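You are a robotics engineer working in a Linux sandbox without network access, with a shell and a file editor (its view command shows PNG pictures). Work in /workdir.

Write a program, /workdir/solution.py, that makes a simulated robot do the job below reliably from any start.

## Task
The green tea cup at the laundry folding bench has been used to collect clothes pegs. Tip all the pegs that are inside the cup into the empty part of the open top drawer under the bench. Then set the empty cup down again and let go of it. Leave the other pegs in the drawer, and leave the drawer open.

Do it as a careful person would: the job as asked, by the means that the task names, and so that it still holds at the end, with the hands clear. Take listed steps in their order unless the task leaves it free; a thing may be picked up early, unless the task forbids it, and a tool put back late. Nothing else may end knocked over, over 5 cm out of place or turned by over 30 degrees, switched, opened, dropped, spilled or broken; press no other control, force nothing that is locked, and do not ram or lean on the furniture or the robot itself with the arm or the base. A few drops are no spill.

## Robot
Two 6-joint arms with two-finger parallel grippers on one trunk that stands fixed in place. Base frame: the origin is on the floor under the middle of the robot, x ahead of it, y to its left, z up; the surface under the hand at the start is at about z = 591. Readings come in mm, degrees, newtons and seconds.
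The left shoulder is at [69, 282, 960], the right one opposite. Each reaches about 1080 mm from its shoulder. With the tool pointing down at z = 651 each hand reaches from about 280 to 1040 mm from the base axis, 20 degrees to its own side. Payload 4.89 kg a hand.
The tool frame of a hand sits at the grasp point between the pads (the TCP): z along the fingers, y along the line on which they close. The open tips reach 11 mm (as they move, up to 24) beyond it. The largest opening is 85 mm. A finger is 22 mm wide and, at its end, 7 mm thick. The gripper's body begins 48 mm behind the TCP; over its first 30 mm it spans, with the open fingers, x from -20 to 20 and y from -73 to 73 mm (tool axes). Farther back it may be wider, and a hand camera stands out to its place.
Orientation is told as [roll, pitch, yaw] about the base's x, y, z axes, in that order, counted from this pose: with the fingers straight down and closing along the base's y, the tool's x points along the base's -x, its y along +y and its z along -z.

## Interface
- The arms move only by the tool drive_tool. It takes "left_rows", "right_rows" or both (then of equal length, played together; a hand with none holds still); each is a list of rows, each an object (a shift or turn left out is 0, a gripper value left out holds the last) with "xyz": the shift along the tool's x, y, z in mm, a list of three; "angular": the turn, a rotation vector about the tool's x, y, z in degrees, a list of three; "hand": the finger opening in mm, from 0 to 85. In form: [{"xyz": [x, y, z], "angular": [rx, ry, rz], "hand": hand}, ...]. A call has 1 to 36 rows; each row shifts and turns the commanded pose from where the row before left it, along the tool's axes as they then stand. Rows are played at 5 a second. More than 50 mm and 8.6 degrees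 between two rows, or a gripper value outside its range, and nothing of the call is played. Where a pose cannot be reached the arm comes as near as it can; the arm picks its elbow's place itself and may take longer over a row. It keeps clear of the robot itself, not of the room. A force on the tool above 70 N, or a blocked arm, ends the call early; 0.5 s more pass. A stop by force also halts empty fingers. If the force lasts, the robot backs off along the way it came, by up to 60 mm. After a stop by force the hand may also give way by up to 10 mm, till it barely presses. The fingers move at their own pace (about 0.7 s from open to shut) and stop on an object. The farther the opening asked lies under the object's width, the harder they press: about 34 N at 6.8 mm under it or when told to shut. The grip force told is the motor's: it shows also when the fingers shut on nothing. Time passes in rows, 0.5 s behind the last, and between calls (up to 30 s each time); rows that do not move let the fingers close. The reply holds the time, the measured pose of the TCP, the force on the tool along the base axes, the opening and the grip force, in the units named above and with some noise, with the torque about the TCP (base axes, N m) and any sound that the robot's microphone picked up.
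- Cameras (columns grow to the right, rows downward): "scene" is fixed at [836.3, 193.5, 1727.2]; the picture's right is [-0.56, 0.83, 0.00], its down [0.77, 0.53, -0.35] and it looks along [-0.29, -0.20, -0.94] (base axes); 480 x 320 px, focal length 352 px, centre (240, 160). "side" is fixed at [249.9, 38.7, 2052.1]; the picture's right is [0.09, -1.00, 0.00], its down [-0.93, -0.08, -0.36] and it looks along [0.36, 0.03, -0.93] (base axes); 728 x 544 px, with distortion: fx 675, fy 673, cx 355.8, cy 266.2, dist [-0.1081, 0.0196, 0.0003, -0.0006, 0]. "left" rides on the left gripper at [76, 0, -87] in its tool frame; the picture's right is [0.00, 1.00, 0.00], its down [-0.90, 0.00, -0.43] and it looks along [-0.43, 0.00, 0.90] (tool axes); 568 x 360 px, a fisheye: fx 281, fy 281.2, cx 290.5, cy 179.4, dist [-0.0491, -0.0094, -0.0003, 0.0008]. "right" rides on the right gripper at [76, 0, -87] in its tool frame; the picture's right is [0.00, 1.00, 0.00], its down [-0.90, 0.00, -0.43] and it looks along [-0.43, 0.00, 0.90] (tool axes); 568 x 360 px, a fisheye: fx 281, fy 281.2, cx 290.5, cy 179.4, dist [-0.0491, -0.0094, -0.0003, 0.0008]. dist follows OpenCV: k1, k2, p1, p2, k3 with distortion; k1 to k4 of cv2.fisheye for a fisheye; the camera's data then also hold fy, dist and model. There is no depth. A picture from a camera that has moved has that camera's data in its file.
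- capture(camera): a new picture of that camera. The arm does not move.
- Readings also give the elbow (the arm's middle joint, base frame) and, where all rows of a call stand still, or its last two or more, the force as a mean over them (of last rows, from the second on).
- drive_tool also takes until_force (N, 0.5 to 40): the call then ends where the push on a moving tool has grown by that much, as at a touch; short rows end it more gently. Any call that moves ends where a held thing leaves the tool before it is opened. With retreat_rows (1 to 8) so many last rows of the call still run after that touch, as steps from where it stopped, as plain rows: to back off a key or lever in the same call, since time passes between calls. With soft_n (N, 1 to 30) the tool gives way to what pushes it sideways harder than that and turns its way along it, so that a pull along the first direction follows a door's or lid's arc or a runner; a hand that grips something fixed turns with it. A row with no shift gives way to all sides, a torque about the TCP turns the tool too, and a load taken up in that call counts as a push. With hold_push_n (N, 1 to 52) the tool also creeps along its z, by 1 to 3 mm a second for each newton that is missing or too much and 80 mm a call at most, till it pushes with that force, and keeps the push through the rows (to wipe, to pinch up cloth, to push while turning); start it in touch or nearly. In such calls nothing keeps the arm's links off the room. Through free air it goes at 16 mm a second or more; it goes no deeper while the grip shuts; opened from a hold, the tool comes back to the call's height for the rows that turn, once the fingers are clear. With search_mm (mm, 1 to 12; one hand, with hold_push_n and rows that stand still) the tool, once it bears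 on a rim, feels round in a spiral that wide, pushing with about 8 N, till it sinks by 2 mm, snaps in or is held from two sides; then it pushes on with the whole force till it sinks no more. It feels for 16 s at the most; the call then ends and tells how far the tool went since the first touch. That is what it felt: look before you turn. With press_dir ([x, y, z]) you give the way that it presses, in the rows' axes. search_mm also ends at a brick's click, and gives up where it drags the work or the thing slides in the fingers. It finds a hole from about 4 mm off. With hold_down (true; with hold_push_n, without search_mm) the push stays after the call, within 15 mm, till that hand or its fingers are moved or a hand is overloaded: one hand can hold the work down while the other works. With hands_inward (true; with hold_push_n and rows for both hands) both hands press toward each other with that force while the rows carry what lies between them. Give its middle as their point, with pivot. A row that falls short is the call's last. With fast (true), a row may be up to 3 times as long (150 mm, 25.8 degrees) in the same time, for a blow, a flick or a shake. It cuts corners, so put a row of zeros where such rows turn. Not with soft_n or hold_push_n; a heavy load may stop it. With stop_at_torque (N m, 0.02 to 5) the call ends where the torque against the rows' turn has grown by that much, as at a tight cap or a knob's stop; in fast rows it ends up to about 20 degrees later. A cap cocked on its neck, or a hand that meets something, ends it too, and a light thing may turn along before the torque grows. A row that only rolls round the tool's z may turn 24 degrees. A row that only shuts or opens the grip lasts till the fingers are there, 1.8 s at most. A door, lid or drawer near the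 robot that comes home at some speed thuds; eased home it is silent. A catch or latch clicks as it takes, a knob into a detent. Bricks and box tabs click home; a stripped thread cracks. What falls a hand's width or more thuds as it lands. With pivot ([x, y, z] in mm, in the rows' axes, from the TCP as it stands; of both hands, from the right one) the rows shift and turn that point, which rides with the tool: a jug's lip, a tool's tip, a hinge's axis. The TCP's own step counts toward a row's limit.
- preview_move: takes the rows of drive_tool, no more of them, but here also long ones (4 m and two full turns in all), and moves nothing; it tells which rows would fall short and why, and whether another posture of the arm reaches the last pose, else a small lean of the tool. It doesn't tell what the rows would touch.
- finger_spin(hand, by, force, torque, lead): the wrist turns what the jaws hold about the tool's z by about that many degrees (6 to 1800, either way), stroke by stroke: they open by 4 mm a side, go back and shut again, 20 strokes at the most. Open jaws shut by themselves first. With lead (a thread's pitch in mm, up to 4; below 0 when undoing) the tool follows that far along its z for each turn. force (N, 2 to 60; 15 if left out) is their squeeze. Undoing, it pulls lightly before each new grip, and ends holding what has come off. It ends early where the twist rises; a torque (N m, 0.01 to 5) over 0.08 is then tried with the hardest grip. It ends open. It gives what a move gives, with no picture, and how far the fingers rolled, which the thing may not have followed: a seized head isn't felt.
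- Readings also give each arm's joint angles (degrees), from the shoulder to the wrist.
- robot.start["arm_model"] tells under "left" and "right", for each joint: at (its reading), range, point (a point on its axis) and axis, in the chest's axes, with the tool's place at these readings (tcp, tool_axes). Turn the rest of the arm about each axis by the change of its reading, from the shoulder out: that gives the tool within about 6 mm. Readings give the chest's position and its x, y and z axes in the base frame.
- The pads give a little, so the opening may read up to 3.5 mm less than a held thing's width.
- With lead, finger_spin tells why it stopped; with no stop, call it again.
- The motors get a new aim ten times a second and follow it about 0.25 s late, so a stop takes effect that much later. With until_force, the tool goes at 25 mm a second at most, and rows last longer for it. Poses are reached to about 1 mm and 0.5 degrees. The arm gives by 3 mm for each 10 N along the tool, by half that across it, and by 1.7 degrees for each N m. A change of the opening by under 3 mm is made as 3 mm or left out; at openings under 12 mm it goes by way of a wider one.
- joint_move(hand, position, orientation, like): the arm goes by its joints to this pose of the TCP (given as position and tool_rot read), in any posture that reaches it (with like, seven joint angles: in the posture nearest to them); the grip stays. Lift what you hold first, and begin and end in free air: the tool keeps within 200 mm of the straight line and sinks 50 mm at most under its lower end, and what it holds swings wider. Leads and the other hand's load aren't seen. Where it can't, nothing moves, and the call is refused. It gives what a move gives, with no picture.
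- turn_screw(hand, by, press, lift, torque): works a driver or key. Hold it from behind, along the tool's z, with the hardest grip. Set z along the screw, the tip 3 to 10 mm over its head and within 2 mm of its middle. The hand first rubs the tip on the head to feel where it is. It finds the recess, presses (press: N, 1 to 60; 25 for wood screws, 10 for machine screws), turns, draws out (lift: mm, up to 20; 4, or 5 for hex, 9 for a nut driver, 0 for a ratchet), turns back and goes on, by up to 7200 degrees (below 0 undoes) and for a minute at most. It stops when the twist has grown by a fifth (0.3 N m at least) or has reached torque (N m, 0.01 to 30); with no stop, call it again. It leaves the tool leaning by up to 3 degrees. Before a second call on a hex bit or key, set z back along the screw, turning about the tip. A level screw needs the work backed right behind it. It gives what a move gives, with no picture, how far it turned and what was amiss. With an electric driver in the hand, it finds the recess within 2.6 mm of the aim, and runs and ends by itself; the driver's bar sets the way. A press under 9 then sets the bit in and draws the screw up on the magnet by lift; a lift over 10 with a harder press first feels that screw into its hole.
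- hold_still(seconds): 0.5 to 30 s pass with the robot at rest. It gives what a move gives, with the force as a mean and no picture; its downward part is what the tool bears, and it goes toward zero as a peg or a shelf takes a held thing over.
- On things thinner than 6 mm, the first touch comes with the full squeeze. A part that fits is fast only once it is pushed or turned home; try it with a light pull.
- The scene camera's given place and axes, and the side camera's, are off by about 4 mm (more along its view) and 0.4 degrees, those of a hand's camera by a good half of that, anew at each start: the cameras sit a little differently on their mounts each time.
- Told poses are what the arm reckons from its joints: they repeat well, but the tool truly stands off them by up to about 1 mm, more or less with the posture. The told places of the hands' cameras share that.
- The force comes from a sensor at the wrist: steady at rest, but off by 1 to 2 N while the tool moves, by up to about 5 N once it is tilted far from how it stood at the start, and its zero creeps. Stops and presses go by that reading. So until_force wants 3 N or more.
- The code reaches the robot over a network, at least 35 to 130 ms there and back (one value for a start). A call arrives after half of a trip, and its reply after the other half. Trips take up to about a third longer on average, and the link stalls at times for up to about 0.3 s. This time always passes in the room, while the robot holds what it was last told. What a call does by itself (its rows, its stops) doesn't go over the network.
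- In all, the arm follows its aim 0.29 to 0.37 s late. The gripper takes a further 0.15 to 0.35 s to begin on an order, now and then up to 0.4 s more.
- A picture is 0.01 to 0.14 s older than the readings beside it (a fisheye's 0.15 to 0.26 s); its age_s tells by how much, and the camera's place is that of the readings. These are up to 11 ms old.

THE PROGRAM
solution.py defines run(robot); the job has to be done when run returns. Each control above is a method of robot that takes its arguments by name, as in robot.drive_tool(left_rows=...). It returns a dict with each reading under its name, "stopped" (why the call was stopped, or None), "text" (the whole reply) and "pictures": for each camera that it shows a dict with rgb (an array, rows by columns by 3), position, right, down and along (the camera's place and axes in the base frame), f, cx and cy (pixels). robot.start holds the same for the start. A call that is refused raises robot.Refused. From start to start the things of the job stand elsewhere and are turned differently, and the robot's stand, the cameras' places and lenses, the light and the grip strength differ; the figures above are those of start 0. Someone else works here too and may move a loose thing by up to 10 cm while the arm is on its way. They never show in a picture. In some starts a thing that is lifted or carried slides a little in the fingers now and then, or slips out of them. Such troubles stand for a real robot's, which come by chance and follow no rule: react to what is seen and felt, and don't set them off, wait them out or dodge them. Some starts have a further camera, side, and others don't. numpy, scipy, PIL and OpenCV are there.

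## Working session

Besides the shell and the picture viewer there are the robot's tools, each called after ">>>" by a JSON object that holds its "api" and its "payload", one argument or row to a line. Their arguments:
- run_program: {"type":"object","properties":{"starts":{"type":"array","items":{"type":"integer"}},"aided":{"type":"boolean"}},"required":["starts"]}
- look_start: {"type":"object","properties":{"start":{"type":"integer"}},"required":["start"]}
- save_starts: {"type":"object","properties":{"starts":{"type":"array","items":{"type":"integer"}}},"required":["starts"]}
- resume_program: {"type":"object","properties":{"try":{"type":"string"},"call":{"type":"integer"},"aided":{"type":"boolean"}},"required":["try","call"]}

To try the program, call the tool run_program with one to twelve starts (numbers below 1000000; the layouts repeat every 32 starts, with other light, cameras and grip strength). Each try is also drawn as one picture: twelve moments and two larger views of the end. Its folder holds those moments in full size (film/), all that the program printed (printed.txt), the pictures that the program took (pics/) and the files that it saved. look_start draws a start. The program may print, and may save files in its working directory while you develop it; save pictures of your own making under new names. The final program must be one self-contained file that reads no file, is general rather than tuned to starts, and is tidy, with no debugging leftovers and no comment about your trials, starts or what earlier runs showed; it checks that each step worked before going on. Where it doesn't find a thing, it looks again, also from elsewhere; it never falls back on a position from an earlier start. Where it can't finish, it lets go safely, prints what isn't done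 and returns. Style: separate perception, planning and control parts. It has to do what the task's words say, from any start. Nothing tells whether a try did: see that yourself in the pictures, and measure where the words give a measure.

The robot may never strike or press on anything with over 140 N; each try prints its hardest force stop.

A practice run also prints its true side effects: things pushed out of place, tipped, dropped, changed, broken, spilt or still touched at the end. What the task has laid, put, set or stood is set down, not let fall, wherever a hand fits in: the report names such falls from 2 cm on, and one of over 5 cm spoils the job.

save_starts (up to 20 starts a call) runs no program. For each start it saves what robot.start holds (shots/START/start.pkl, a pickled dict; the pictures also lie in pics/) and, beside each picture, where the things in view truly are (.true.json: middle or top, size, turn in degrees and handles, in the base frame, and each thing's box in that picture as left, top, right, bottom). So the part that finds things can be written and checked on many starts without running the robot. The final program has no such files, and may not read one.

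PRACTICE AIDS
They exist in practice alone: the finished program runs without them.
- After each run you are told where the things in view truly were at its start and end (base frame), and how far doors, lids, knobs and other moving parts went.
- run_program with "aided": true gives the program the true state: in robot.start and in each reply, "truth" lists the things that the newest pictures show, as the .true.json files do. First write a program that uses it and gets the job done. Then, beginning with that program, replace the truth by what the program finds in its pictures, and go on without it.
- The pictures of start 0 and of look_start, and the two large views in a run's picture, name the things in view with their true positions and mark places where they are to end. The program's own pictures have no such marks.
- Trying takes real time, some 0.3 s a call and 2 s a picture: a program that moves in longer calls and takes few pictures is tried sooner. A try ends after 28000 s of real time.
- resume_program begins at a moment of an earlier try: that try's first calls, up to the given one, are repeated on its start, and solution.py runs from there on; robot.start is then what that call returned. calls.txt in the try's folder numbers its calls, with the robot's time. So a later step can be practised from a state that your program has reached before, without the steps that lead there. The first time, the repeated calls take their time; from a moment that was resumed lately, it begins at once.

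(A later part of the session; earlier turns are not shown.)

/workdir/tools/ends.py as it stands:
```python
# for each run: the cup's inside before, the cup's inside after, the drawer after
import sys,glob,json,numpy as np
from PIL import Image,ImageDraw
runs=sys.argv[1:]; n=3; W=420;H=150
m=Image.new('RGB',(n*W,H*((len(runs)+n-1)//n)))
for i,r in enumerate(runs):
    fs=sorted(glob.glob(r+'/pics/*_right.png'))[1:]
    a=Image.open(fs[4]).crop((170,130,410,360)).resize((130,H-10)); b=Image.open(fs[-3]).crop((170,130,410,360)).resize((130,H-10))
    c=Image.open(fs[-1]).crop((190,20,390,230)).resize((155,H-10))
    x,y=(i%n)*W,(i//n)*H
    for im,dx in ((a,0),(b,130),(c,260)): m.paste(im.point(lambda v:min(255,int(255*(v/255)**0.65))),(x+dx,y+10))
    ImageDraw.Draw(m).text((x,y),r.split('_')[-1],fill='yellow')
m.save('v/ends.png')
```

>>> {"api": "run_program", "payload": {
  "starts": [512,513,514,515,516,517,518,519,520,521,522]
}}

```text
start 512: the program ran to its end; ended at 75 s after 29 calls; force stops 0; side effects: none; picture: runs/029_start512/film.png
truly, at the start (base frame, mm): tea cup middle [921.0, -24.0, 911.0], turned 62.0 degrees; laundry chest top drawer middle [535.0, 25.0, 644.0], slid to 300.0 (shut 0.0, open 420.0); clothes peg middle [924.0, -34.0, 909.0], turned 83.0 degrees; clothes peg middle [924.0, -40.0, 907.0], turned 83.0 degrees; hand towel middle [729.0, 303.0, 853.0], its own corners [[705.0, 561.0, 854.0], [483.0, 358.0, 853.0], [751.0, 57.0, 854.0], [974.0, 261.0, 854.0]], 100% lying open
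truly, at the end (base frame, mm): tea cup middle [923.0, -26.0, 911.0], turned 56.0 degrees; laundry chest top drawer middle [535.0, 25.0, 644.0], slid to 300.0 (shut 0.0, open 420.0); clothes peg middle [612.0, -97.0, 596.0], turned 52.0 degrees; clothes peg middle [609.0, -101.0, 596.0], turned 49.0 degrees; hand towel middle [729.0, 303.0, 853.0], its own corners [[705.0, 561.0, 854.0], [483.0, 358.0, 853.0], [751.0, 57.0, 854.0], [974.0, 261.0, 854.0]], 100% lying open
truly, parts that move: laundry chest top drawer slides from 0 (shut) to 420 (open) mm: 300 at the start, 300 to 300 on the way, 300 at the end; clothes peg jaw turns from 0 (shut) to 17 (open) degrees: 5.7 at the start, 5.7 to 5.7 on the way, 5.7 at the end; clothes peg jaw turns from 0 (shut) to 17 (open) degrees: 5.6 at the start, 5.6 to 5.6 on the way, 5.6 at the end; clothes peg jaw turns from 0 (shut) to 17 (open) degrees: 5.7 at the start, 5.7 to 5.7 on the way, 5.7 at the end; clothes peg jaw turns from 0 (shut) to 17 (open) degrees: 5.6 at the start, 5.6 to 5.6 on the way, 5.6 at the end; clothes peg jaw turns from 0 (shut) to 17 (open) degrees: 5.7 at the start, 5.7 to 5.7 on the way, 5.7 at the end; clothes peg jaw turns from 0 (shut) to 17 (open) degrees: 5.6 at the start, 5.6 to 5.6 on the way, 5.6 at the end; clothes peg jaw turns from 0 (shut) to 17 (open) degrees: 6.2 at the start, 6.2 to 6.2 on the way, 6.2 at the end
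Done: the pegs are in the drawer and the empty cup stands on the bench.

start 513: the program ran to its end; ended at 74 s after 29 calls; force stops 0; side effects: none; picture: runs/029_start513/film.png
truly, at the start (base frame, mm): tea cup middle [990.0, -69.0, 911.0], turned 61.0 degrees; laundry chest top drawer middle [535.0, -45.0, 644.0], slid to 300.0 (shut 0.0, open 420.0); clothes peg middle [987.0, -70.0, 908.0], turned 113.0 degrees; clothes peg middle [989.0, -75.0, 908.0], turned 113.0 degrees; hand towel middle [729.0, 233.0, 853.0], its own corners [[705.0, 490.0, 854.0], [483.0, 287.0, 853.0], [751.0, -14.0, 854.0], [974.0, 190.0, 854.0]], 100% lying open
truly, at the end (base frame, mm): tea cup middle [991.0, -71.0, 911.0], turned 54.0 degrees; laundry chest top drawer middle [535.0, -45.0, 644.0], slid to 300.0 (shut 0.0, open 420.0); clothes peg middle [645.0, -126.0, 596.0], turned 136.0 degrees; clothes peg middle [649.0, -129.0, 596.0], turned 139.0 degrees; hand towel middle [729.0, 233.0, 853.0], its own corners [[705.0, 490.0, 854.0], [483.0, 287.0, 853.0], [751.0, -14.0, 854.0], [974.0, 190.0, 854.0]], 100% lying open
truly, parts that move: laundry chest top drawer slides from 0 (shut) to 420 (open) mm: 300 at the start, 300 to 300 on the way, 300 at the end; clothes peg jaw turns from 0 (shut) to 17 (open) degrees: 5.6 at the start, 5.6 to 5.6 on the way, 5.6 at the end; clothes peg jaw turns from 0 (shut) to 17 (open) degrees: 5.6 at the start, 5.6 to 5.6 on the way, 5.6 at the end; clothes peg jaw turns from 0 (shut) to 17 (open) degrees: 5.7 at the start, 5.7 to 5.7 on the way, 5.7 at the end; iron heat dial turns from 0 (shut) to 270 (open) degrees: 0 at the start, 0 to 0 on the way, 0 at the end; clothes peg jaw turns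 from 0 (shut) to 17 (open) degrees: 5.7 at the start, 5.7 to 5.7 on the way, 5.7 at the end; clothes peg jaw turns from 0 (shut) to 17 (open) degrees: 5.6 at the start, 5.6 to 5.6 on the way, 5.6 at the end; clothes peg jaw turns from 0 (shut) to 17 (open) degrees: 5.7 at the start, 5.7 to 5.7 on the way, 5.7 at the end
Done: the pegs are in the drawer and the empty cup stands on the bench.

start 514: the program ran to its end; ended at 101 s after 45 calls; force stops 0; side effects: none; picture: runs/029_start514/film.png
truly, at the start (base frame, mm): tea cup middle [957.0, -75.0, 911.0], turned -157.0 degrees; laundry chest top drawer middle [570.0, -10.0, 644.0], slid to 300.0 (shut 0.0, open 420.0); clothes peg middle [961.0, -65.0, 909.0], turned -138.0 degrees; clothes peg middle [965.0, -61.0, 907.0], turned -138.0 degrees; hand towel middle [764.0, 268.0, 853.0], its own corners [[740.0, 526.0, 854.0], [518.0, 322.0, 853.0], [787.0, 22.0, 854.0], [1009.0, 225.0, 854.0]], 100% lying open
truly, at the end (base frame, mm): tea cup middle [959.0, -74.0, 911.0], turned -154.0 degrees; laundry chest top drawer middle [570.0, -10.0, 644.0], slid to 300.0 (shut 0.0, open 420.0); clothes peg middle [688.0, -142.0, 596.0], turned -168.0 degrees; clothes peg middle [693.0, -140.0, 596.0], turned -171.0 degrees; hand towel middle [764.0, 268.0, 853.0], its own corners [[740.0, 526.0, 854.0], [518.0, 322.0, 853.0], [787.0, 22.0, 854.0], [1009.0, 225.0, 854.0]], 100% lying open
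truly, parts that move: laundry chest top drawer slides from 0 (shut) to 420 (open) mm: 300 at the start, 300 to 300 on the way, 300 at the end; clothes peg jaw turns from 0 (shut) to 17 (open) degrees: 5.6 at the start, 5.6 to 5.6 on the way, 5.6 at the end; clothes peg jaw turns from 0 (shut) to 17 (open) degrees: 5.7 at the start, 5.7 to 5.7 on the way, 5.7 at the end; clothes peg jaw turns from 0 (shut) to 17 (open) degrees: 5.7 at the start, 5.7 to 5.7 on the way, 5.7 at the end; clothes peg jaw turns from 0 (shut) to 17 (open) degrees: 5.6 at the start, 5.6 to 5.6 on the way, 5.6 at the end; clothes peg jaw turns from 0 (shut) to 17 (open) degrees: 5.7 at the start, 5.7 to 5.7 on the way, 5.7 at the end; clothes peg jaw turns from 0 (shut) to 17 (open) degrees: 5.6 at the start, 5.6 to 5.6 on the way, 5.6 at the end; clothes peg jaw turns from 0 (shut) to 17 (open) degrees: 5.7 at the start, 5.7 to 5.7 on the way, 5.7 at the end
Done: the pegs are in the drawer and the empty cup stands on the bench.

start 515: the program ran to its end; ended at 76 s after 30 calls; force stops 0; side effects: none; picture: runs/029_start515/film.png
truly, at the start (base frame, mm): tea cup middle [906.0, -40.0, 911.0], turned 177.0 degrees; laundry chest top drawer middle [535.0, 25.0, 644.0], slid to 300.0 (shut 0.0, open 420.0); clothes peg middle [916.0, -34.0, 908.0], turned -171.0 degrees; clothes peg middle [920.0, -33.0, 907.0], turned -171.0 degrees; hand towel middle [729.0, 303.0, 853.0], its own corners [[705.0, 561.0, 854.0], [483.0, 358.0, 853.0], [751.0, 57.0, 854.0], [974.0, 261.0, 854.0]], 100% lying open
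truly, at the end (base frame, mm): tea cup middle [910.0, -43.0, 911.0], turned 166.0 degrees; laundry chest top drawer middle [535.0, 25.0, 644.0], slid to 300.0 (shut 0.0, open 420.0); clothes peg middle [616.0, -88.0, 596.0], turned -124.0 degrees; clothes peg middle [619.0, -83.0, 596.0], turned -120.0 degrees; hand towel middle [729.0, 303.0, 853.0], its own corners [[705.0, 561.0, 854.0], [483.0, 358.0, 853.0], [751.0, 57.0, 854.0], [974.0, 261.0, 854.0]], 100% lying open
truly, parts that move: laundry chest top drawer slides from 0 (shut) to 420 (open) mm: 300 at the start, 300 to 300 on the way, 300 at the end; clothes peg jaw turns from 0 (shut) to 17 (open) degrees: 5.7 at the start, 5.7 to 5.7 on the way, 5.7 at the end; clothes peg jaw turns from 0 (shut) to 17 (open) degrees: 5.8 at the start, 5.8 to 5.8 on the way, 5.8 at the end; clothes peg jaw turns from 0 (shut) to 17 (open) degrees: 5.7 at the start, 5.7 to 5.7 on the way, 5.7 at the end; clothes peg jaw turns from 0 (shut) to 17 (open) degrees: 5.8 at the start, 5.8 to 5.8 on the way, 5.8 at the end; clothes peg jaw turns from 0 (shut) to 17 (open) degrees: 5.7 at the start, 5.7 to 5.7 on the way, 5.7 at the end; clothes peg jaw turns from 0 (shut) to 17 (open) degrees: 5.5 at the start, 5.5 to 5.5 on the way, 5.5 at the end; clothes peg jaw turns from 0 (shut) to 17 (open) degrees: -0 at the start, -0 to -0 on the way, -0 at the end
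Done: the pegs are in the drawer and the empty cup stands on the bench.

start 516: the program ran to its end; ended at 75 s after 29 calls; force stops 0; side effects: none; picture: runs/029_start516/film.png
truly, at the start (base frame, mm): tea cup middle [990.0, -55.0, 911.0], turned -4.0 degrees; laundry chest top drawer middle [535.0, -45.0, 644.0], slid to 300.0 (shut 0.0, open 420.0); clothes peg middle [993.0, -63.0, 907.0], turned 27.0 degrees; clothes peg middle [988.0, -65.0, 907.0], turned 25.0 degrees; hand towel middle [729.0, 233.0, 853.0], its own corners [[705.0, 490.0, 854.0], [483.0, 287.0, 853.0], [751.0, -14.0, 854.0], [974.0, 190.0, 854.0]], 100% lying open; wiping cloth middle [997.0, 361.0, 856.0], its own corners [[927.0, 504.0, 853.0], [925.0, 501.0, 860.0], [1134.0, 288.0, 859.0], [1137.0, 291.0, 853.0]], 53% lying open
truly, at the end (base frame, mm): tea cup middle [990.0, -54.0, 911.0], turned 9.0 degrees; laundry chest top drawer middle [535.0, -45.0, 644.0], slid to 300.0 (shut 0.0, open 420.0); clothes peg middle [630.0, -181.0, 597.0], turned -41.0 degrees; clothes peg middle [629.0, -181.0, 593.0], turned -40.0 degrees; hand towel middle [729.0, 233.0, 853.0], its own corners [[705.0, 490.0, 854.0], [483.0, 287.0, 853.0], [751.0, -14.0, 854.0], [974.0, 190.0, 854.0]], 100% lying open; wiping cloth middle [997.0, 361.0, 856.0], its own corners [[927.0, 504.0, 853.0], [925.0, 501.0, 860.0], [1134.0, 288.0, 859.0], [1137.0, 291.0, 853.0]], 53% lying open; clothes peg jaw middle [630.0, -182.0, 605.0], turned to 5.5 degrees (shut 0.0, open 17.0); clothes peg jaw middle [630.0, -181.0, 602.0], turned to 5.7 degrees (shut 0.0, open 17.0)
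truly, parts that move: laundry chest top drawer slides from 0 (shut) to 420 (open) mm: 300 at the start, 300 to 300 on the way, 300 at the end; clothes peg jaw turns from 0 (shut) to 17 (open) degrees: 5.7 at the start, 5.7 to 5.7 on the way, 5.7 at the end; clothes peg jaw turns from 0 (shut) to 17 (open) degrees: 5.6 at the start, 5.6 to 5.6 on the way, 5.6 at the end; iron heat dial turns from 0 (shut) to 270 (open) degrees: 0 at the start, 0 to 0 on the way, 0 at the end; clothes peg jaw turns from 0 (shut) to 17 (open) degrees: 5.7 at the start, 5.7 to 5.7 on the way, 5.7 at the end; clothes peg jaw turns from 0 (shut) to 17 (open) degrees: 5.6 at the start, 5.6 to 5.6 on the way, 5.6 at the end; clothes peg jaw turns from 0 (shut) to 17 (open) degrees: 5.8 at the start, 5.8 to 5.8 on the way, 5.8 at the end; clothes peg jaw turns from 0 (shut) to 17 (open) degrees: 5.6 at the start, 5.6 to 5.7 on the way, 5.7 at the end
Done: the pegs are in the drawer and the empty cup stands on the bench.

start 517: the program ran to its end; ended at 75 s after 29 calls; force stops 0; side effects: none; picture: runs/029_start517/film.png
truly, at the start (base frame, mm): tea cup middle [921.0, -58.0, 911.0], turned -167.0 degrees; laundry chest top drawer middle [535.0, 25.0, 644.0], slid to 300.0 (shut 0.0, open 420.0); clothes peg middle [921.0, -48.0, 908.0], turned -125.0 degrees; clothes peg middle [924.0, -44.0, 908.0], turned -125.0 degrees; hand towel middle [729.0, 303.0, 853.0], its own corners [[705.0, 561.0, 854.0], [483.0, 358.0, 853.0], [751.0, 57.0, 854.0], [974.0, 261.0, 854.0]], 100% lying open
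truly, at the end (base frame, mm): tea cup middle [923.0, -58.0, 911.0], turned -170.0 degrees; laundry chest top drawer middle [535.0, 25.0, 644.0], slid to 300.0 (shut 0.0, open 420.0); clothes peg middle [600.0, -82.0, 596.0], turned -140.0 degrees; clothes peg middle [604.0, -80.0, 596.0], turned -138.0 degrees; hand towel middle [729.0, 303.0, 853.0], its own corners [[705.0, 561.0, 854.0], [483.0, 358.0, 853.0], [751.0, 57.0, 854.0], [974.0, 261.0, 854.0]], 100% lying open
truly, parts that move: laundry chest top drawer slides from 0 (shut) to 420 (open) mm: 300 at the start, 300 to 300 on the way, 300 at the end; clothes peg jaw turns from 0 (shut) to 17 (open) degrees: 5.6 at the start, 5.6 to 5.6 on the way, 5.6 at the end; clothes peg jaw turns from 0 (shut) to 17 (open) degrees: 5.7 at the start, 5.7 to 5.7 on the way, 5.7 at the end; clothes peg jaw turns from 0 (shut) to 17 (open) degrees: 5.6 at the start, 5.6 to 5.6 on the way, 5.6 at the end; clothes peg jaw turns from 0 (shut) to 17 (open) degrees: 5.7 at the start, 5.7 to 5.7 on the way, 5.7 at the end; clothes peg jaw turns from 0 (shut) to 17 (open) degrees: 5.7 at the start, 5.7 to 5.7 on the way, 5.7 at the end; clothes peg jaw turns from 0 (shut) to 17 (open) degrees: 5.6 at the start, 5.6 to 5.6 on the way, 5.6 at the end; clothes peg jaw turns from 0 (shut) to 17 (open) degrees: -0 at the start, -0 to -0 on the way, -0 at the end
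Done: the pegs are in the drawer and the empty cup stands on the bench.

start 518: the program ran to its end; ended at 100 s after 43 calls; force stops 0; side effects: none; picture: runs/029_start518/film.png
truly, at the start (base frame, mm): tea cup middle [704.0, -650.0, 911.0], turned -27.0 degrees; laundry chest top drawer middle [396.0, -310.0, 644.0], slid to 300.0 (shut 0.0, open 420.0); clothes peg middle [704.0, -658.0, 907.0], turned 7.0 degrees; clothes peg middle [700.0, -659.0, 907.0], turned 6.0 degrees; clothes peg jaw middle [709.0, -658.0, 908.0], turned to 5.7 degrees (shut 0.0, open 17.0); clothes peg jaw middle [713.0, -658.0, 907.0], turned to 5.6 degrees (shut 0.0, open 17.0)
truly, at the end (base frame, mm): tea cup middle [702.0, -648.0, 911.0], turned -32.0 degrees; laundry chest top drawer middle [396.0, -310.0, 644.0], slid to 300.0 (shut 0.0, open 420.0); clothes peg middle [405.0, -455.0, 596.0], turned 61.0 degrees; clothes peg middle [402.0, -459.0, 596.0], turned 64.0 degrees
truly, parts that move: laundry chest top drawer slides from 0 (shut) to 420 (open) mm: 300 at the start, 300 to 300 on the way, 300 at the end; clothes peg jaw turns from 0 (shut) to 17 (open) degrees: 5.7 at the start, 5.7 to 5.7 on the way, 5.7 at the end; clothes peg jaw turns from 0 (shut) to 17 (open) degrees: 5.6 at the start, 5.6 to 5.6 on the way, 5.6 at the end; iron heat dial turns from 0 (shut) to 270 (open) degrees: 0 at the start, 0 to 0 on the way, 0 at the end; clothes peg jaw turns from 0 (shut) to 17 (open) degrees: 5.7 at the start, 5.7 to 5.7 on the way, 5.7 at the end; clothes peg jaw turns from 0 (shut) to 17 (open) degrees: 5.7 at the start, 5.7 to 5.7 on the way, 5.7 at the end; clothes peg jaw turns from 0 (shut) to 17 (open) degrees: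 5.6 at the start, 5.6 to 5.6 on the way, 5.6 at the end; clothes peg jaw turns from 0 (shut) to 17 (open) degrees: 5.7 at the start, 5.7 to 5.7 on the way, 5.7 at the end
Done: the pegs are in the drawer and the empty cup stands on the bench.

start 519: the program ran to its end; ended at 76 s after 30 calls; force stops 0; side effects: none; picture: runs/029_start519/film.png
truly, at the start (base frame, mm): tea cup middle [897.0, -137.0, 911.0], turned -94.0 degrees; laundry chest top drawer middle [535.0, -45.0, 644.0], slid to 300.0 (shut 0.0, open 420.0); clothes peg middle [888.0, -134.0, 908.0], turned -52.0 degrees; clothes peg middle [884.0, -129.0, 908.0], turned -52.0 degrees; hand towel middle [729.0, 233.0, 853.0], its own corners [[705.0, 490.0, 854.0], [483.0, 287.0, 853.0], [751.0, -14.0, 854.0], [974.0, 190.0, 854.0]], 100% lying open
truly, at the end (base frame, mm): tea cup middle [898.0, -137.0, 911.0], turned -92.0 degrees; laundry chest top drawer middle [535.0, -45.0, 644.0], slid to 300.0 (shut 0.0, open 420.0); clothes peg middle [666.0, -194.0, 596.0], turned 50.0 degrees; clothes peg middle [663.0, -198.0, 596.0], turned 54.0 degrees; hand towel middle [729.0, 233.0, 853.0], its own corners [[705.0, 490.0, 854.0], [483.0, 287.0, 853.0], [751.0, -14.0, 854.0], [974.0, 190.0, 854.0]], 100% lying open
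truly, parts that move: laundry chest top drawer slides from 0 (shut) to 420 (open) mm: 300 at the start, 300 to 300 on the way, 300 at the end; clothes peg jaw turns from 0 (shut) to 17 (open) degrees: 5.7 at the start, 5.7 to 5.7 on the way, 5.7 at the end; clothes peg jaw turns from 0 (shut) to 17 (open) degrees: 5.6 at the start, 5.6 to 5.6 on the way, 5.6 at the end; clothes peg jaw turns from 0 (shut) to 17 (open) degrees: 5.7 at the start, 5.7 to 5.7 on the way, 5.7 at the end; clothes peg jaw turns from 0 (shut) to 17 (open) degrees: 5.6 at the start, 5.6 to 5.6 on the way, 5.6 at the end; clothes peg jaw turns from 0 (shut) to 17 (open) degrees: 5.7 at the start, 5.7 to 5.7 on the way, 5.7 at the end; clothes peg jaw turns from 0 (shut) to 17 (open) degrees: 5.6 at the start, 5.6 to 5.6 on the way, 5.6 at the end; clothes peg jaw turns from 0 (shut) to 17 (open) degrees: -0 at the start, -0 to -0 on the way, -0 at the end
Done: the pegs are in the drawer and the empty cup stands on the bench.

start 520: the program ran to its end; ended at 186 s after 86 calls; force stops 0; side effects: none; picture: runs/029_start520/film.png
truly, at the start (base frame, mm): tea cup middle [914.0, -29.0, 911.0], turned -35.0 degrees; laundry chest top drawer middle [535.0, 25.0, 644.0], slid to 300.0 (shut 0.0, open 420.0); clothes peg middle [910.0, -32.0, 908.0], turned -32.0 degrees; hand towel middle [729.0, 303.0, 853.0], its own corners [[705.0, 561.0, 854.0], [483.0, 358.0, 853.0], [751.0, 57.0, 854.0], [974.0, 261.0, 854.0]], 100% lying open; clothes peg jaw middle [913.0, -34.0, 908.0], turned to 5.8 degrees (shut 0.0, open 17.0)
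truly, at the end (base frame, mm): tea cup middle [949.0, -41.0, 911.0], turned -30.0 degrees; laundry chest top drawer middle [535.0, 25.0, 644.0], slid to 300.0 (shut 0.0, open 420.0); clothes peg middle [610.0, -60.0, 596.0], turned 70.0 degrees; clothes peg middle [610.0, -66.0, 597.0], turned 66.0 degrees; hand towel middle [729.0, 303.0, 853.0], its own corners [[705.0, 561.0, 854.0], [483.0, 358.0, 853.0], [751.0, 57.0, 854.0], [974.0, 261.0, 854.0]], 100% lying open
truly, parts that move: laundry chest top drawer slides from 0 (shut) to 420 (open) mm: 300 at the start, 300 to 300 on the way, 300 at the end; clothes peg jaw turns from 0 (shut) to 17 (open) degrees: 5.8 at the start, 5.7 to 5.8 on the way, 5.7 at the end; clothes peg jaw turns from 0 (shut) to 17 (open) degrees: 5.8 at the start, 5.8 to 5.8 on the way, 5.8 at the end; clothes peg jaw turns from 0 (shut) to 17 (open) degrees: 5.7 at the start, 5.7 to 5.7 on the way, 5.7 at the end; clothes peg jaw turns from 0 (shut) to 17 (open) degrees: 5.7 at the start, 5.7 to 5.7 on the way, 5.7 at the end; clothes peg jaw turns from 0 (shut) to 17 (open) degrees: 5.6 at the start, 5.6 to 5.6 on the way, 5.6 at the end; clothes peg jaw turns from 0 (shut) to 17 (open) degrees: 5.7 at the start, 5.7 to 5.7 on the way, 5.7 at the end; clothes peg jaw turns from 0 (shut) to 17 (open) degrees: 5.6 at the start, 5.6 to 5.6 on the way, 5.6 at the end
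Done: the pegs are in the drawer and the empty cup stands on the bench.

start 521: the program ran to its end; ended at 80 s after 29 calls; force stops 0; side effects: none; picture: runs/029_start521/film.png
truly, at the start (base frame, mm): tea cup middle [1024.0, -27.0, 911.0], turned 68.0 degrees; laundry chest top drawer middle [605.0, 25.0, 644.0], slid to 300.0 (shut 0.0, open 420.0); clothes peg middle [1035.0, -24.0, 908.0], turned 145.0 degrees
truly, at the end (base frame, mm): tea cup middle [1024.0, -29.0, 911.0], turned 66.0 degrees; laundry chest top drawer middle [605.0, 25.0, 644.0], slid to 300.0 (shut 0.0, open 420.0); clothes peg middle [714.0, -82.0, 596.0], turned 99.0 degrees; clothes peg middle [715.0, -88.0, 596.0], turned 95.0 degrees
truly, parts that move: laundry chest top drawer slides from 0 (shut) to 420 (open) mm: 300 at the start, 300 to 300 on the way, 300 at the end; clothes peg jaw turns from 0 (shut) to 17 (open) degrees: 5.6 at the start, 5.6 to 5.6 on the way, 5.6 at the end; clothes peg jaw turns from 0 (shut) to 17 (open) degrees: 5.7 at the start, 5.7 to 5.7 on the way, 5.7 at the end; clothes peg jaw turns from 0 (shut) to 17 (open) degrees: 5.6 at the start, 5.6 to 5.6 on the way, 5.6 at the end; clothes peg jaw turns from 0 (shut) to 17 (open) degrees: 5.7 at the start, 5.7 to 5.7 on the way, 5.7 at the end; clothes peg jaw turns from 0 (shut) to 17 (open) degrees: 5.6 at the start, 5.6 to 5.6 on the way, 5.6 at the end; clothes peg jaw turns from 0 (shut) to 17 (open) degrees: 5.7 at the start, 5.7 to 5.7 on the way, 5.7 at the end; clothes peg jaw turns from 0 (shut) to 17 (open) degrees: 5.7 at the start, 5.7 to 5.7 on the way, 5.7 at the end
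Done: the pegs are in the drawer and the empty cup stands on the bench.

start 522: the program ran to its end; ended at 78 s after 29 calls; force stops 0; side effects: none; picture: runs/029_start522/film.png
truly, at the start (base frame, mm): tea cup middle [895.0, -62.0, 911.0], turned 42.0 degrees; laundry chest top drawer middle [535.0, 25.0, 644.0], slid to 300.0 (shut 0.0, open 420.0); clothes peg middle [898.0, -66.0, 908.0], turned 55.0 degrees; clothes peg middle [895.0, -71.0, 908.0], turned 55.0 degrees; hand towel middle [729.0, 303.0, 853.0], its own corners [[705.0, 561.0, 854.0], [483.0, 358.0, 853.0], [751.0, 57.0, 854.0], [974.0, 261.0, 854.0]], 100% lying open
truly, at the end (base frame, mm): tea cup middle [898.0, -63.0, 911.0], turned 43.0 degrees; laundry chest top drawer middle [535.0, 25.0, 644.0], slid to 300.0 (shut 0.0, open 420.0); clothes peg middle [655.0, -109.0, 596.0], turned 53.0 degrees; clothes peg middle [652.0, -112.0, 596.0], turned 55.0 degrees; hand towel middle [729.0, 303.0, 853.0], its own corners [[705.0, 561.0, 854.0], [483.0, 358.0, 853.0], [751.0, 57.0, 854.0], [974.0, 261.0, 854.0]], 100% lying open
truly, parts that move: laundry chest top drawer slides from 0 (shut) to 420 (open) mm: 300 at the start, 300 to 300 on the way, 300 at the end; clothes peg jaw turns from 0 (shut) to 17 (open) degrees: 5.7 at the start, 5.7 to 5.7 on the way, 5.7 at the end; clothes peg jaw turns from 0 (shut) to 17 (open) degrees: 5.6 at the start, 5.6 to 5.6 on the way, 5.6 at the end; clothes peg jaw turns from 0 (shut) to 17 (open) degrees: 5.7 at the start, 5.7 to 5.7 on the way, 5.7 at the end; clothes peg jaw turns from 0 (shut) to 17 (open) degrees: 5.6 at the start, 5.6 to 5.6 on the way, 5.6 at the end; clothes peg jaw turns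 from 0 (shut) to 17 (open) degrees: 5.7 at the start, 5.7 to 5.7 on the way, 5.7 at the end; clothes peg jaw turns from 0 (shut) to 17 (open) degrees: 5.6 at the start, 5.6 to 5.6 on the way, 5.6 at the end; clothes peg jaw turns from 0 (shut) to 17 (open) degrees: 5.8 at the start, 5.8 to 5.8 on the way, 5.8 at the end
Done: the pegs are in the drawer and the empty cup stands on the bench.
```

```bash
cd /workdir && cat tools/pm.py; cat tools/strip.py; python3 tools/ends.py runs/029_*; for s in 514 518 520; do echo $s; awk '{printf "%s:%s ", $2, substr($4,1,4)}' runs/029_start$s/calls.txt; echo; done
```

```text
import pickle,sys,numpy as np,cv2,glob
# usage: pm.py ncols scale files...
nc=int(sys.argv[1]); sc=float(sys.argv[2]); ims=[]; w,h=int(568*sc),int(360*sc)
for f in sys.argv[3:]:
    r=pickle.load(open(f,'rb')); im=r['reply']['pictures'][r['cam']]['rgb'][...,::-1]; im=cv2.resize(im,(w,h),interpolation=cv2.INTER_AREA).copy()
    cv2.putText(im,f[-22:-4],(5,14),0,0.45,(0,0,255),1); ims.append(im)
nr=(len(ims)+nc-1)//nc
M=np.zeros((h*nr,w*nc,3),np.uint8)
for k,im in enumerate(ims): M[k//nc*h:k//nc*h+h,k%nc*w:k%nc*w+w]=im
cv2.imwrite('v/pk.png',M)
import sys,glob
from PIL import Image,ImageDraw
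runs=sys.argv[1:]; w,h=170,108; per=10
rows=[]
for r in runs:
    fs=sorted(glob.glob(r+'/pics/*_right.png'))[4:]
    for k in range(0,len(fs),per): rows.append((r,fs[k:k+per]))
m=Image.new('RGB',(per*w,h*len(rows)))
for j,(r,fs) in enumerate(rows):
    for i,f in enumerate(fs):
        m.paste(Image.open(f).resize((w,h)),(i*w,j*h)); ImageDraw.Draw(m).text((i*w,j*h),r[-3:]+' '+f.split('/')[-1][:3],fill='yellow')
m.save('v/strip.png')
514
10.3:driv 11.3:driv 11.5:capt 17.5:driv 17.6:capt 21.1:driv 21.2:capt 24.2:driv 24.3:capt 26.7:driv 28.7:driv 28.8:capt 30.3:driv 32.9:driv 34.0:hold 35.4:driv 38.4:driv 38.6:capt 42.1:driv 42.2:capt 45.8:driv 45.9:capt 48.8:driv 48.9:capt 51.3:driv 53.4:driv 53.5:capt 59.0:driv 59.1:capt 63.5:driv 71.5:driv 73.1:driv 73.2:capt 80.5:driv 80.6:capt 86.4:driv 86.5:capt 88.2:driv 90.6:driv 91.7:hold 93.1:driv 96.1:driv 96.3:capt 100.7:driv 100.8:capt 
518
8.8:driv 8.9:capt 16.8:driv 16.9:capt 20.1:driv 20.2:capt 23.2:driv 23.3:capt 25.7:driv 27.7:driv 27.8:capt 29.5:driv 31.4:driv 32.5:hold 33.9:driv 36.9:driv 37.0:capt 40.9:driv 41.0:capt 44.9:driv 45.0:capt 48.0:driv 48.1:capt 50.5:driv 52.5:driv 52.8:capt 59.0:driv 59.1:capt 63.2:driv 71.3:driv 71.4:capt 78.3:driv 78.4:capt 84.7:driv 84.8:capt 86.7:driv 88.9:driv 90.1:hold 91.5:driv 94.7:driv 94.8:capt 100.2:driv 100.3:capt 
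520
10.1:driv 10.2:capt 17.8:driv 17.9:capt 21.8:driv 21.9:capt 24.6:driv 24.7:capt 26.9:driv 28.9:driv 29.0:capt 34.6:driv 34.8:capt 40.7:driv 40.8:capt 42.5:driv 44.9:driv 46.1:hold 47.6:driv 50.6:driv 50.8:capt 54.2:driv 54.4:capt 58.3:driv 58.4:capt 61.3:driv 61.4:capt 63.7:driv 65.7:driv 65.8:capt 71.5:driv 71.6:capt 77.5:driv 77.6:capt 79.3:driv 81.3:driv 82.4:hold 84.0:driv 87.0:driv 87.2:capt 91.1:driv 91.2:capt 95.0:driv 95.1:capt 98.0:driv 98.1:capt 100.4:driv 102.4:driv 102.5:capt 108.2:driv 108.3:capt 114.4:driv 114.5:capt 116.2:driv 118.4:driv 119.5:hold 120.9:driv 123.9:driv 124.0:capt 127.6:driv 127.7:capt 131.2:driv 131.4:capt 134.3:driv 134.4:capt 136.7:driv 138.7:driv 138.8:capt 144.5:driv 144.7:capt 148.8:driv 156.8:driv 158.0:driv 158.1:capt 165.2:driv 165.3:capt 171.4:driv 171.5:capt 173.2:driv 175.6:driv 176.7:hold 178.3:driv 181.5:driv 181.7:capt 185.8:driv 185.9:capt 
```

View /workdir/v/ends.png

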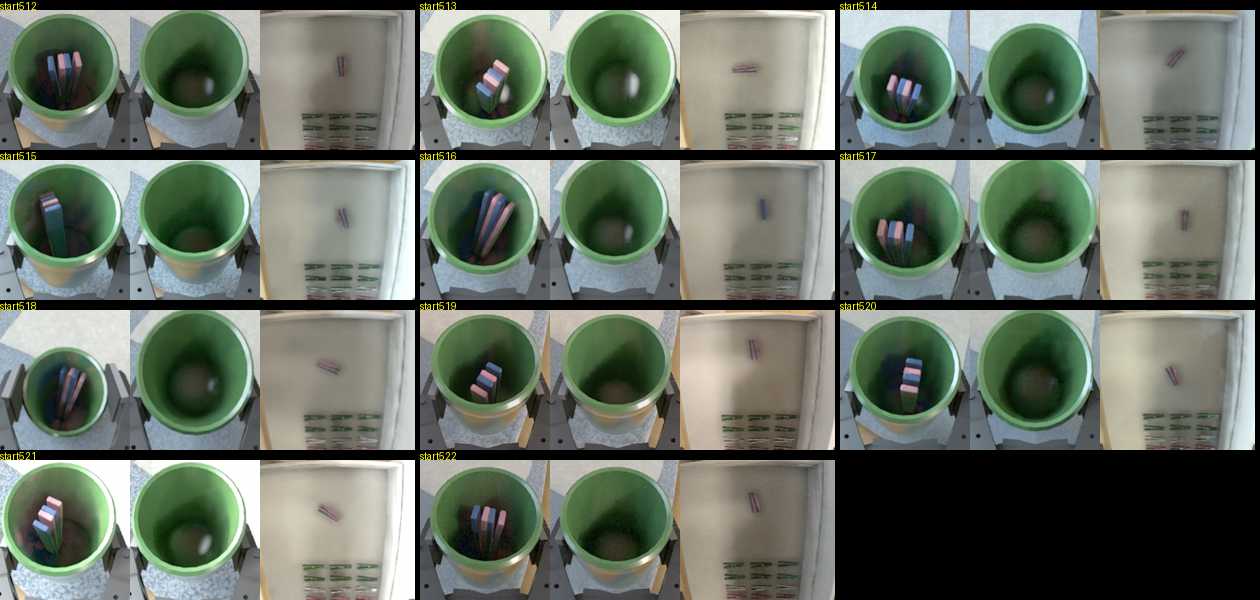

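View /workdir/runs/029_start520/film.png

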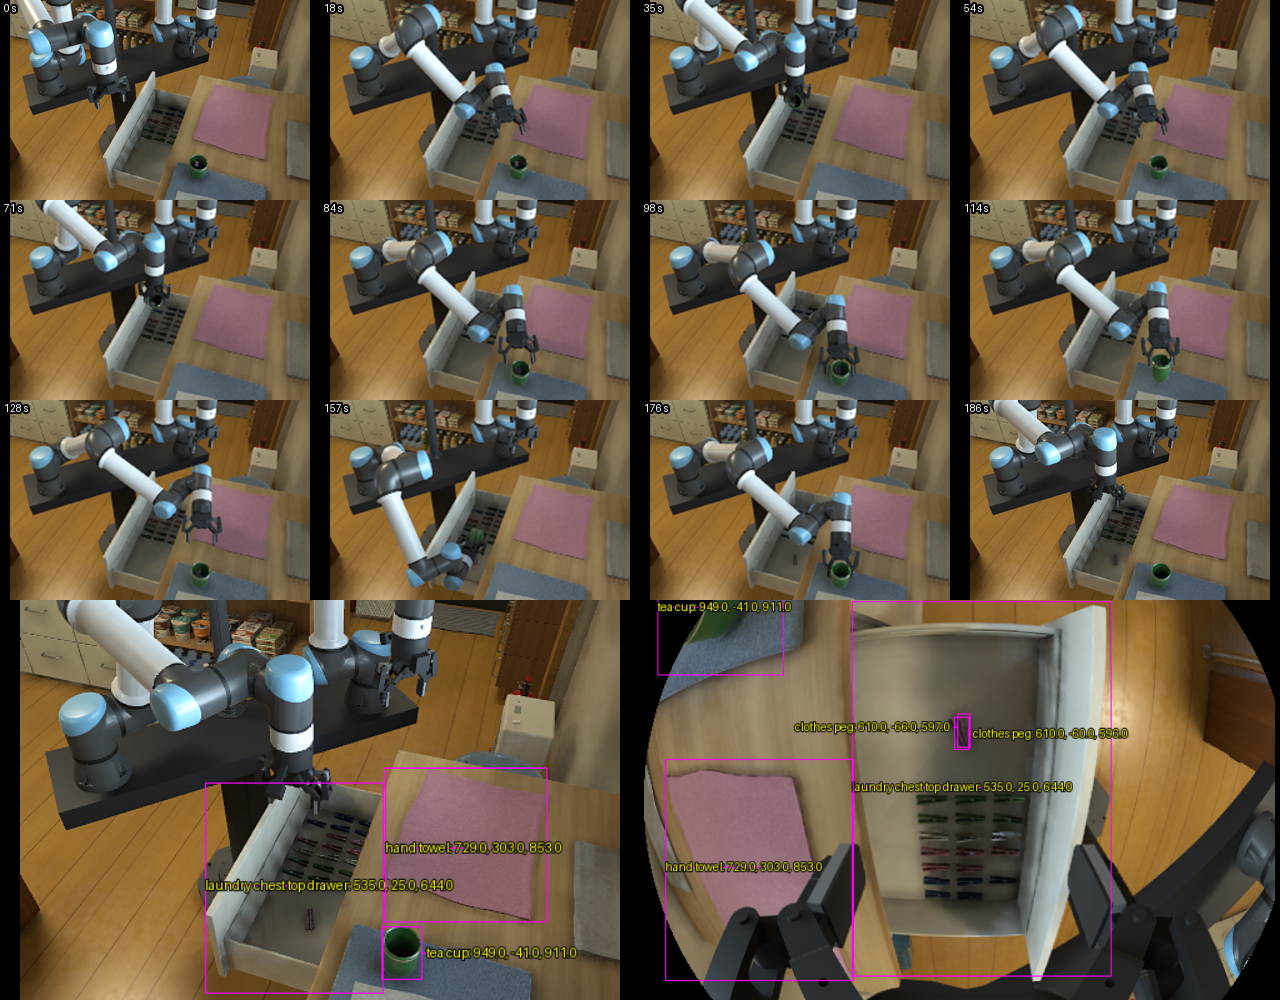

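```bash
cd /workdir && md5sum solution.py solution_v4.py && wc -l solution.py && ls runs | tail -20 && cat tools/ends.py
```

```text
e4475274481f28ffe1bdb95a803d64d1  solution.py
e4475274481f28ffe1bdb95a803d64d1  solution_v4.py
1245 solution.py
027_start15
027_start17
027_start22
027_start4
027_start422
028_start1
028_start13
028_start17
028_start22
029_start512
029_start513
029_start514
029_start515
029_start516
029_start517
029_start518
029_start519
029_start520
029_start521
029_start522
# for each run: the cup's inside before, the cup's inside after, the drawer after
import sys,glob,json,numpy as np
from PIL import Image,ImageDraw
runs=sys.argv[1:]; n=3; W=420;H=150
m=Image.new('RGB',(n*W,H*((len(runs)+n-1)//n)))
for i,r in enumerate(runs):
    fs=sorted(glob.glob(r+'/pics/*_right.png'))[1:]
    a=Image.open(fs[4]).crop((170,130,410,360)).resize((130,H-10)); b=Image.open(fs[-3]).crop((170,130,410,360)).resize((130,H-10))
    c=Image.open(fs[-1]).crop((190,20,390,230)).resize((155,H-10))
    x,y=(i%n)*W,(i//n)*H
    for im,dx in ((a,0),(b,130),(c,260)): m.paste(im.point(lambda v:min(255,int(255*(v/255)**0.65))),(x+dx,y+10))
    ImageDraw.Draw(m).text((x,y),r.split('_')[-1],fill='yellow')
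m.save('v/ends.png')
```

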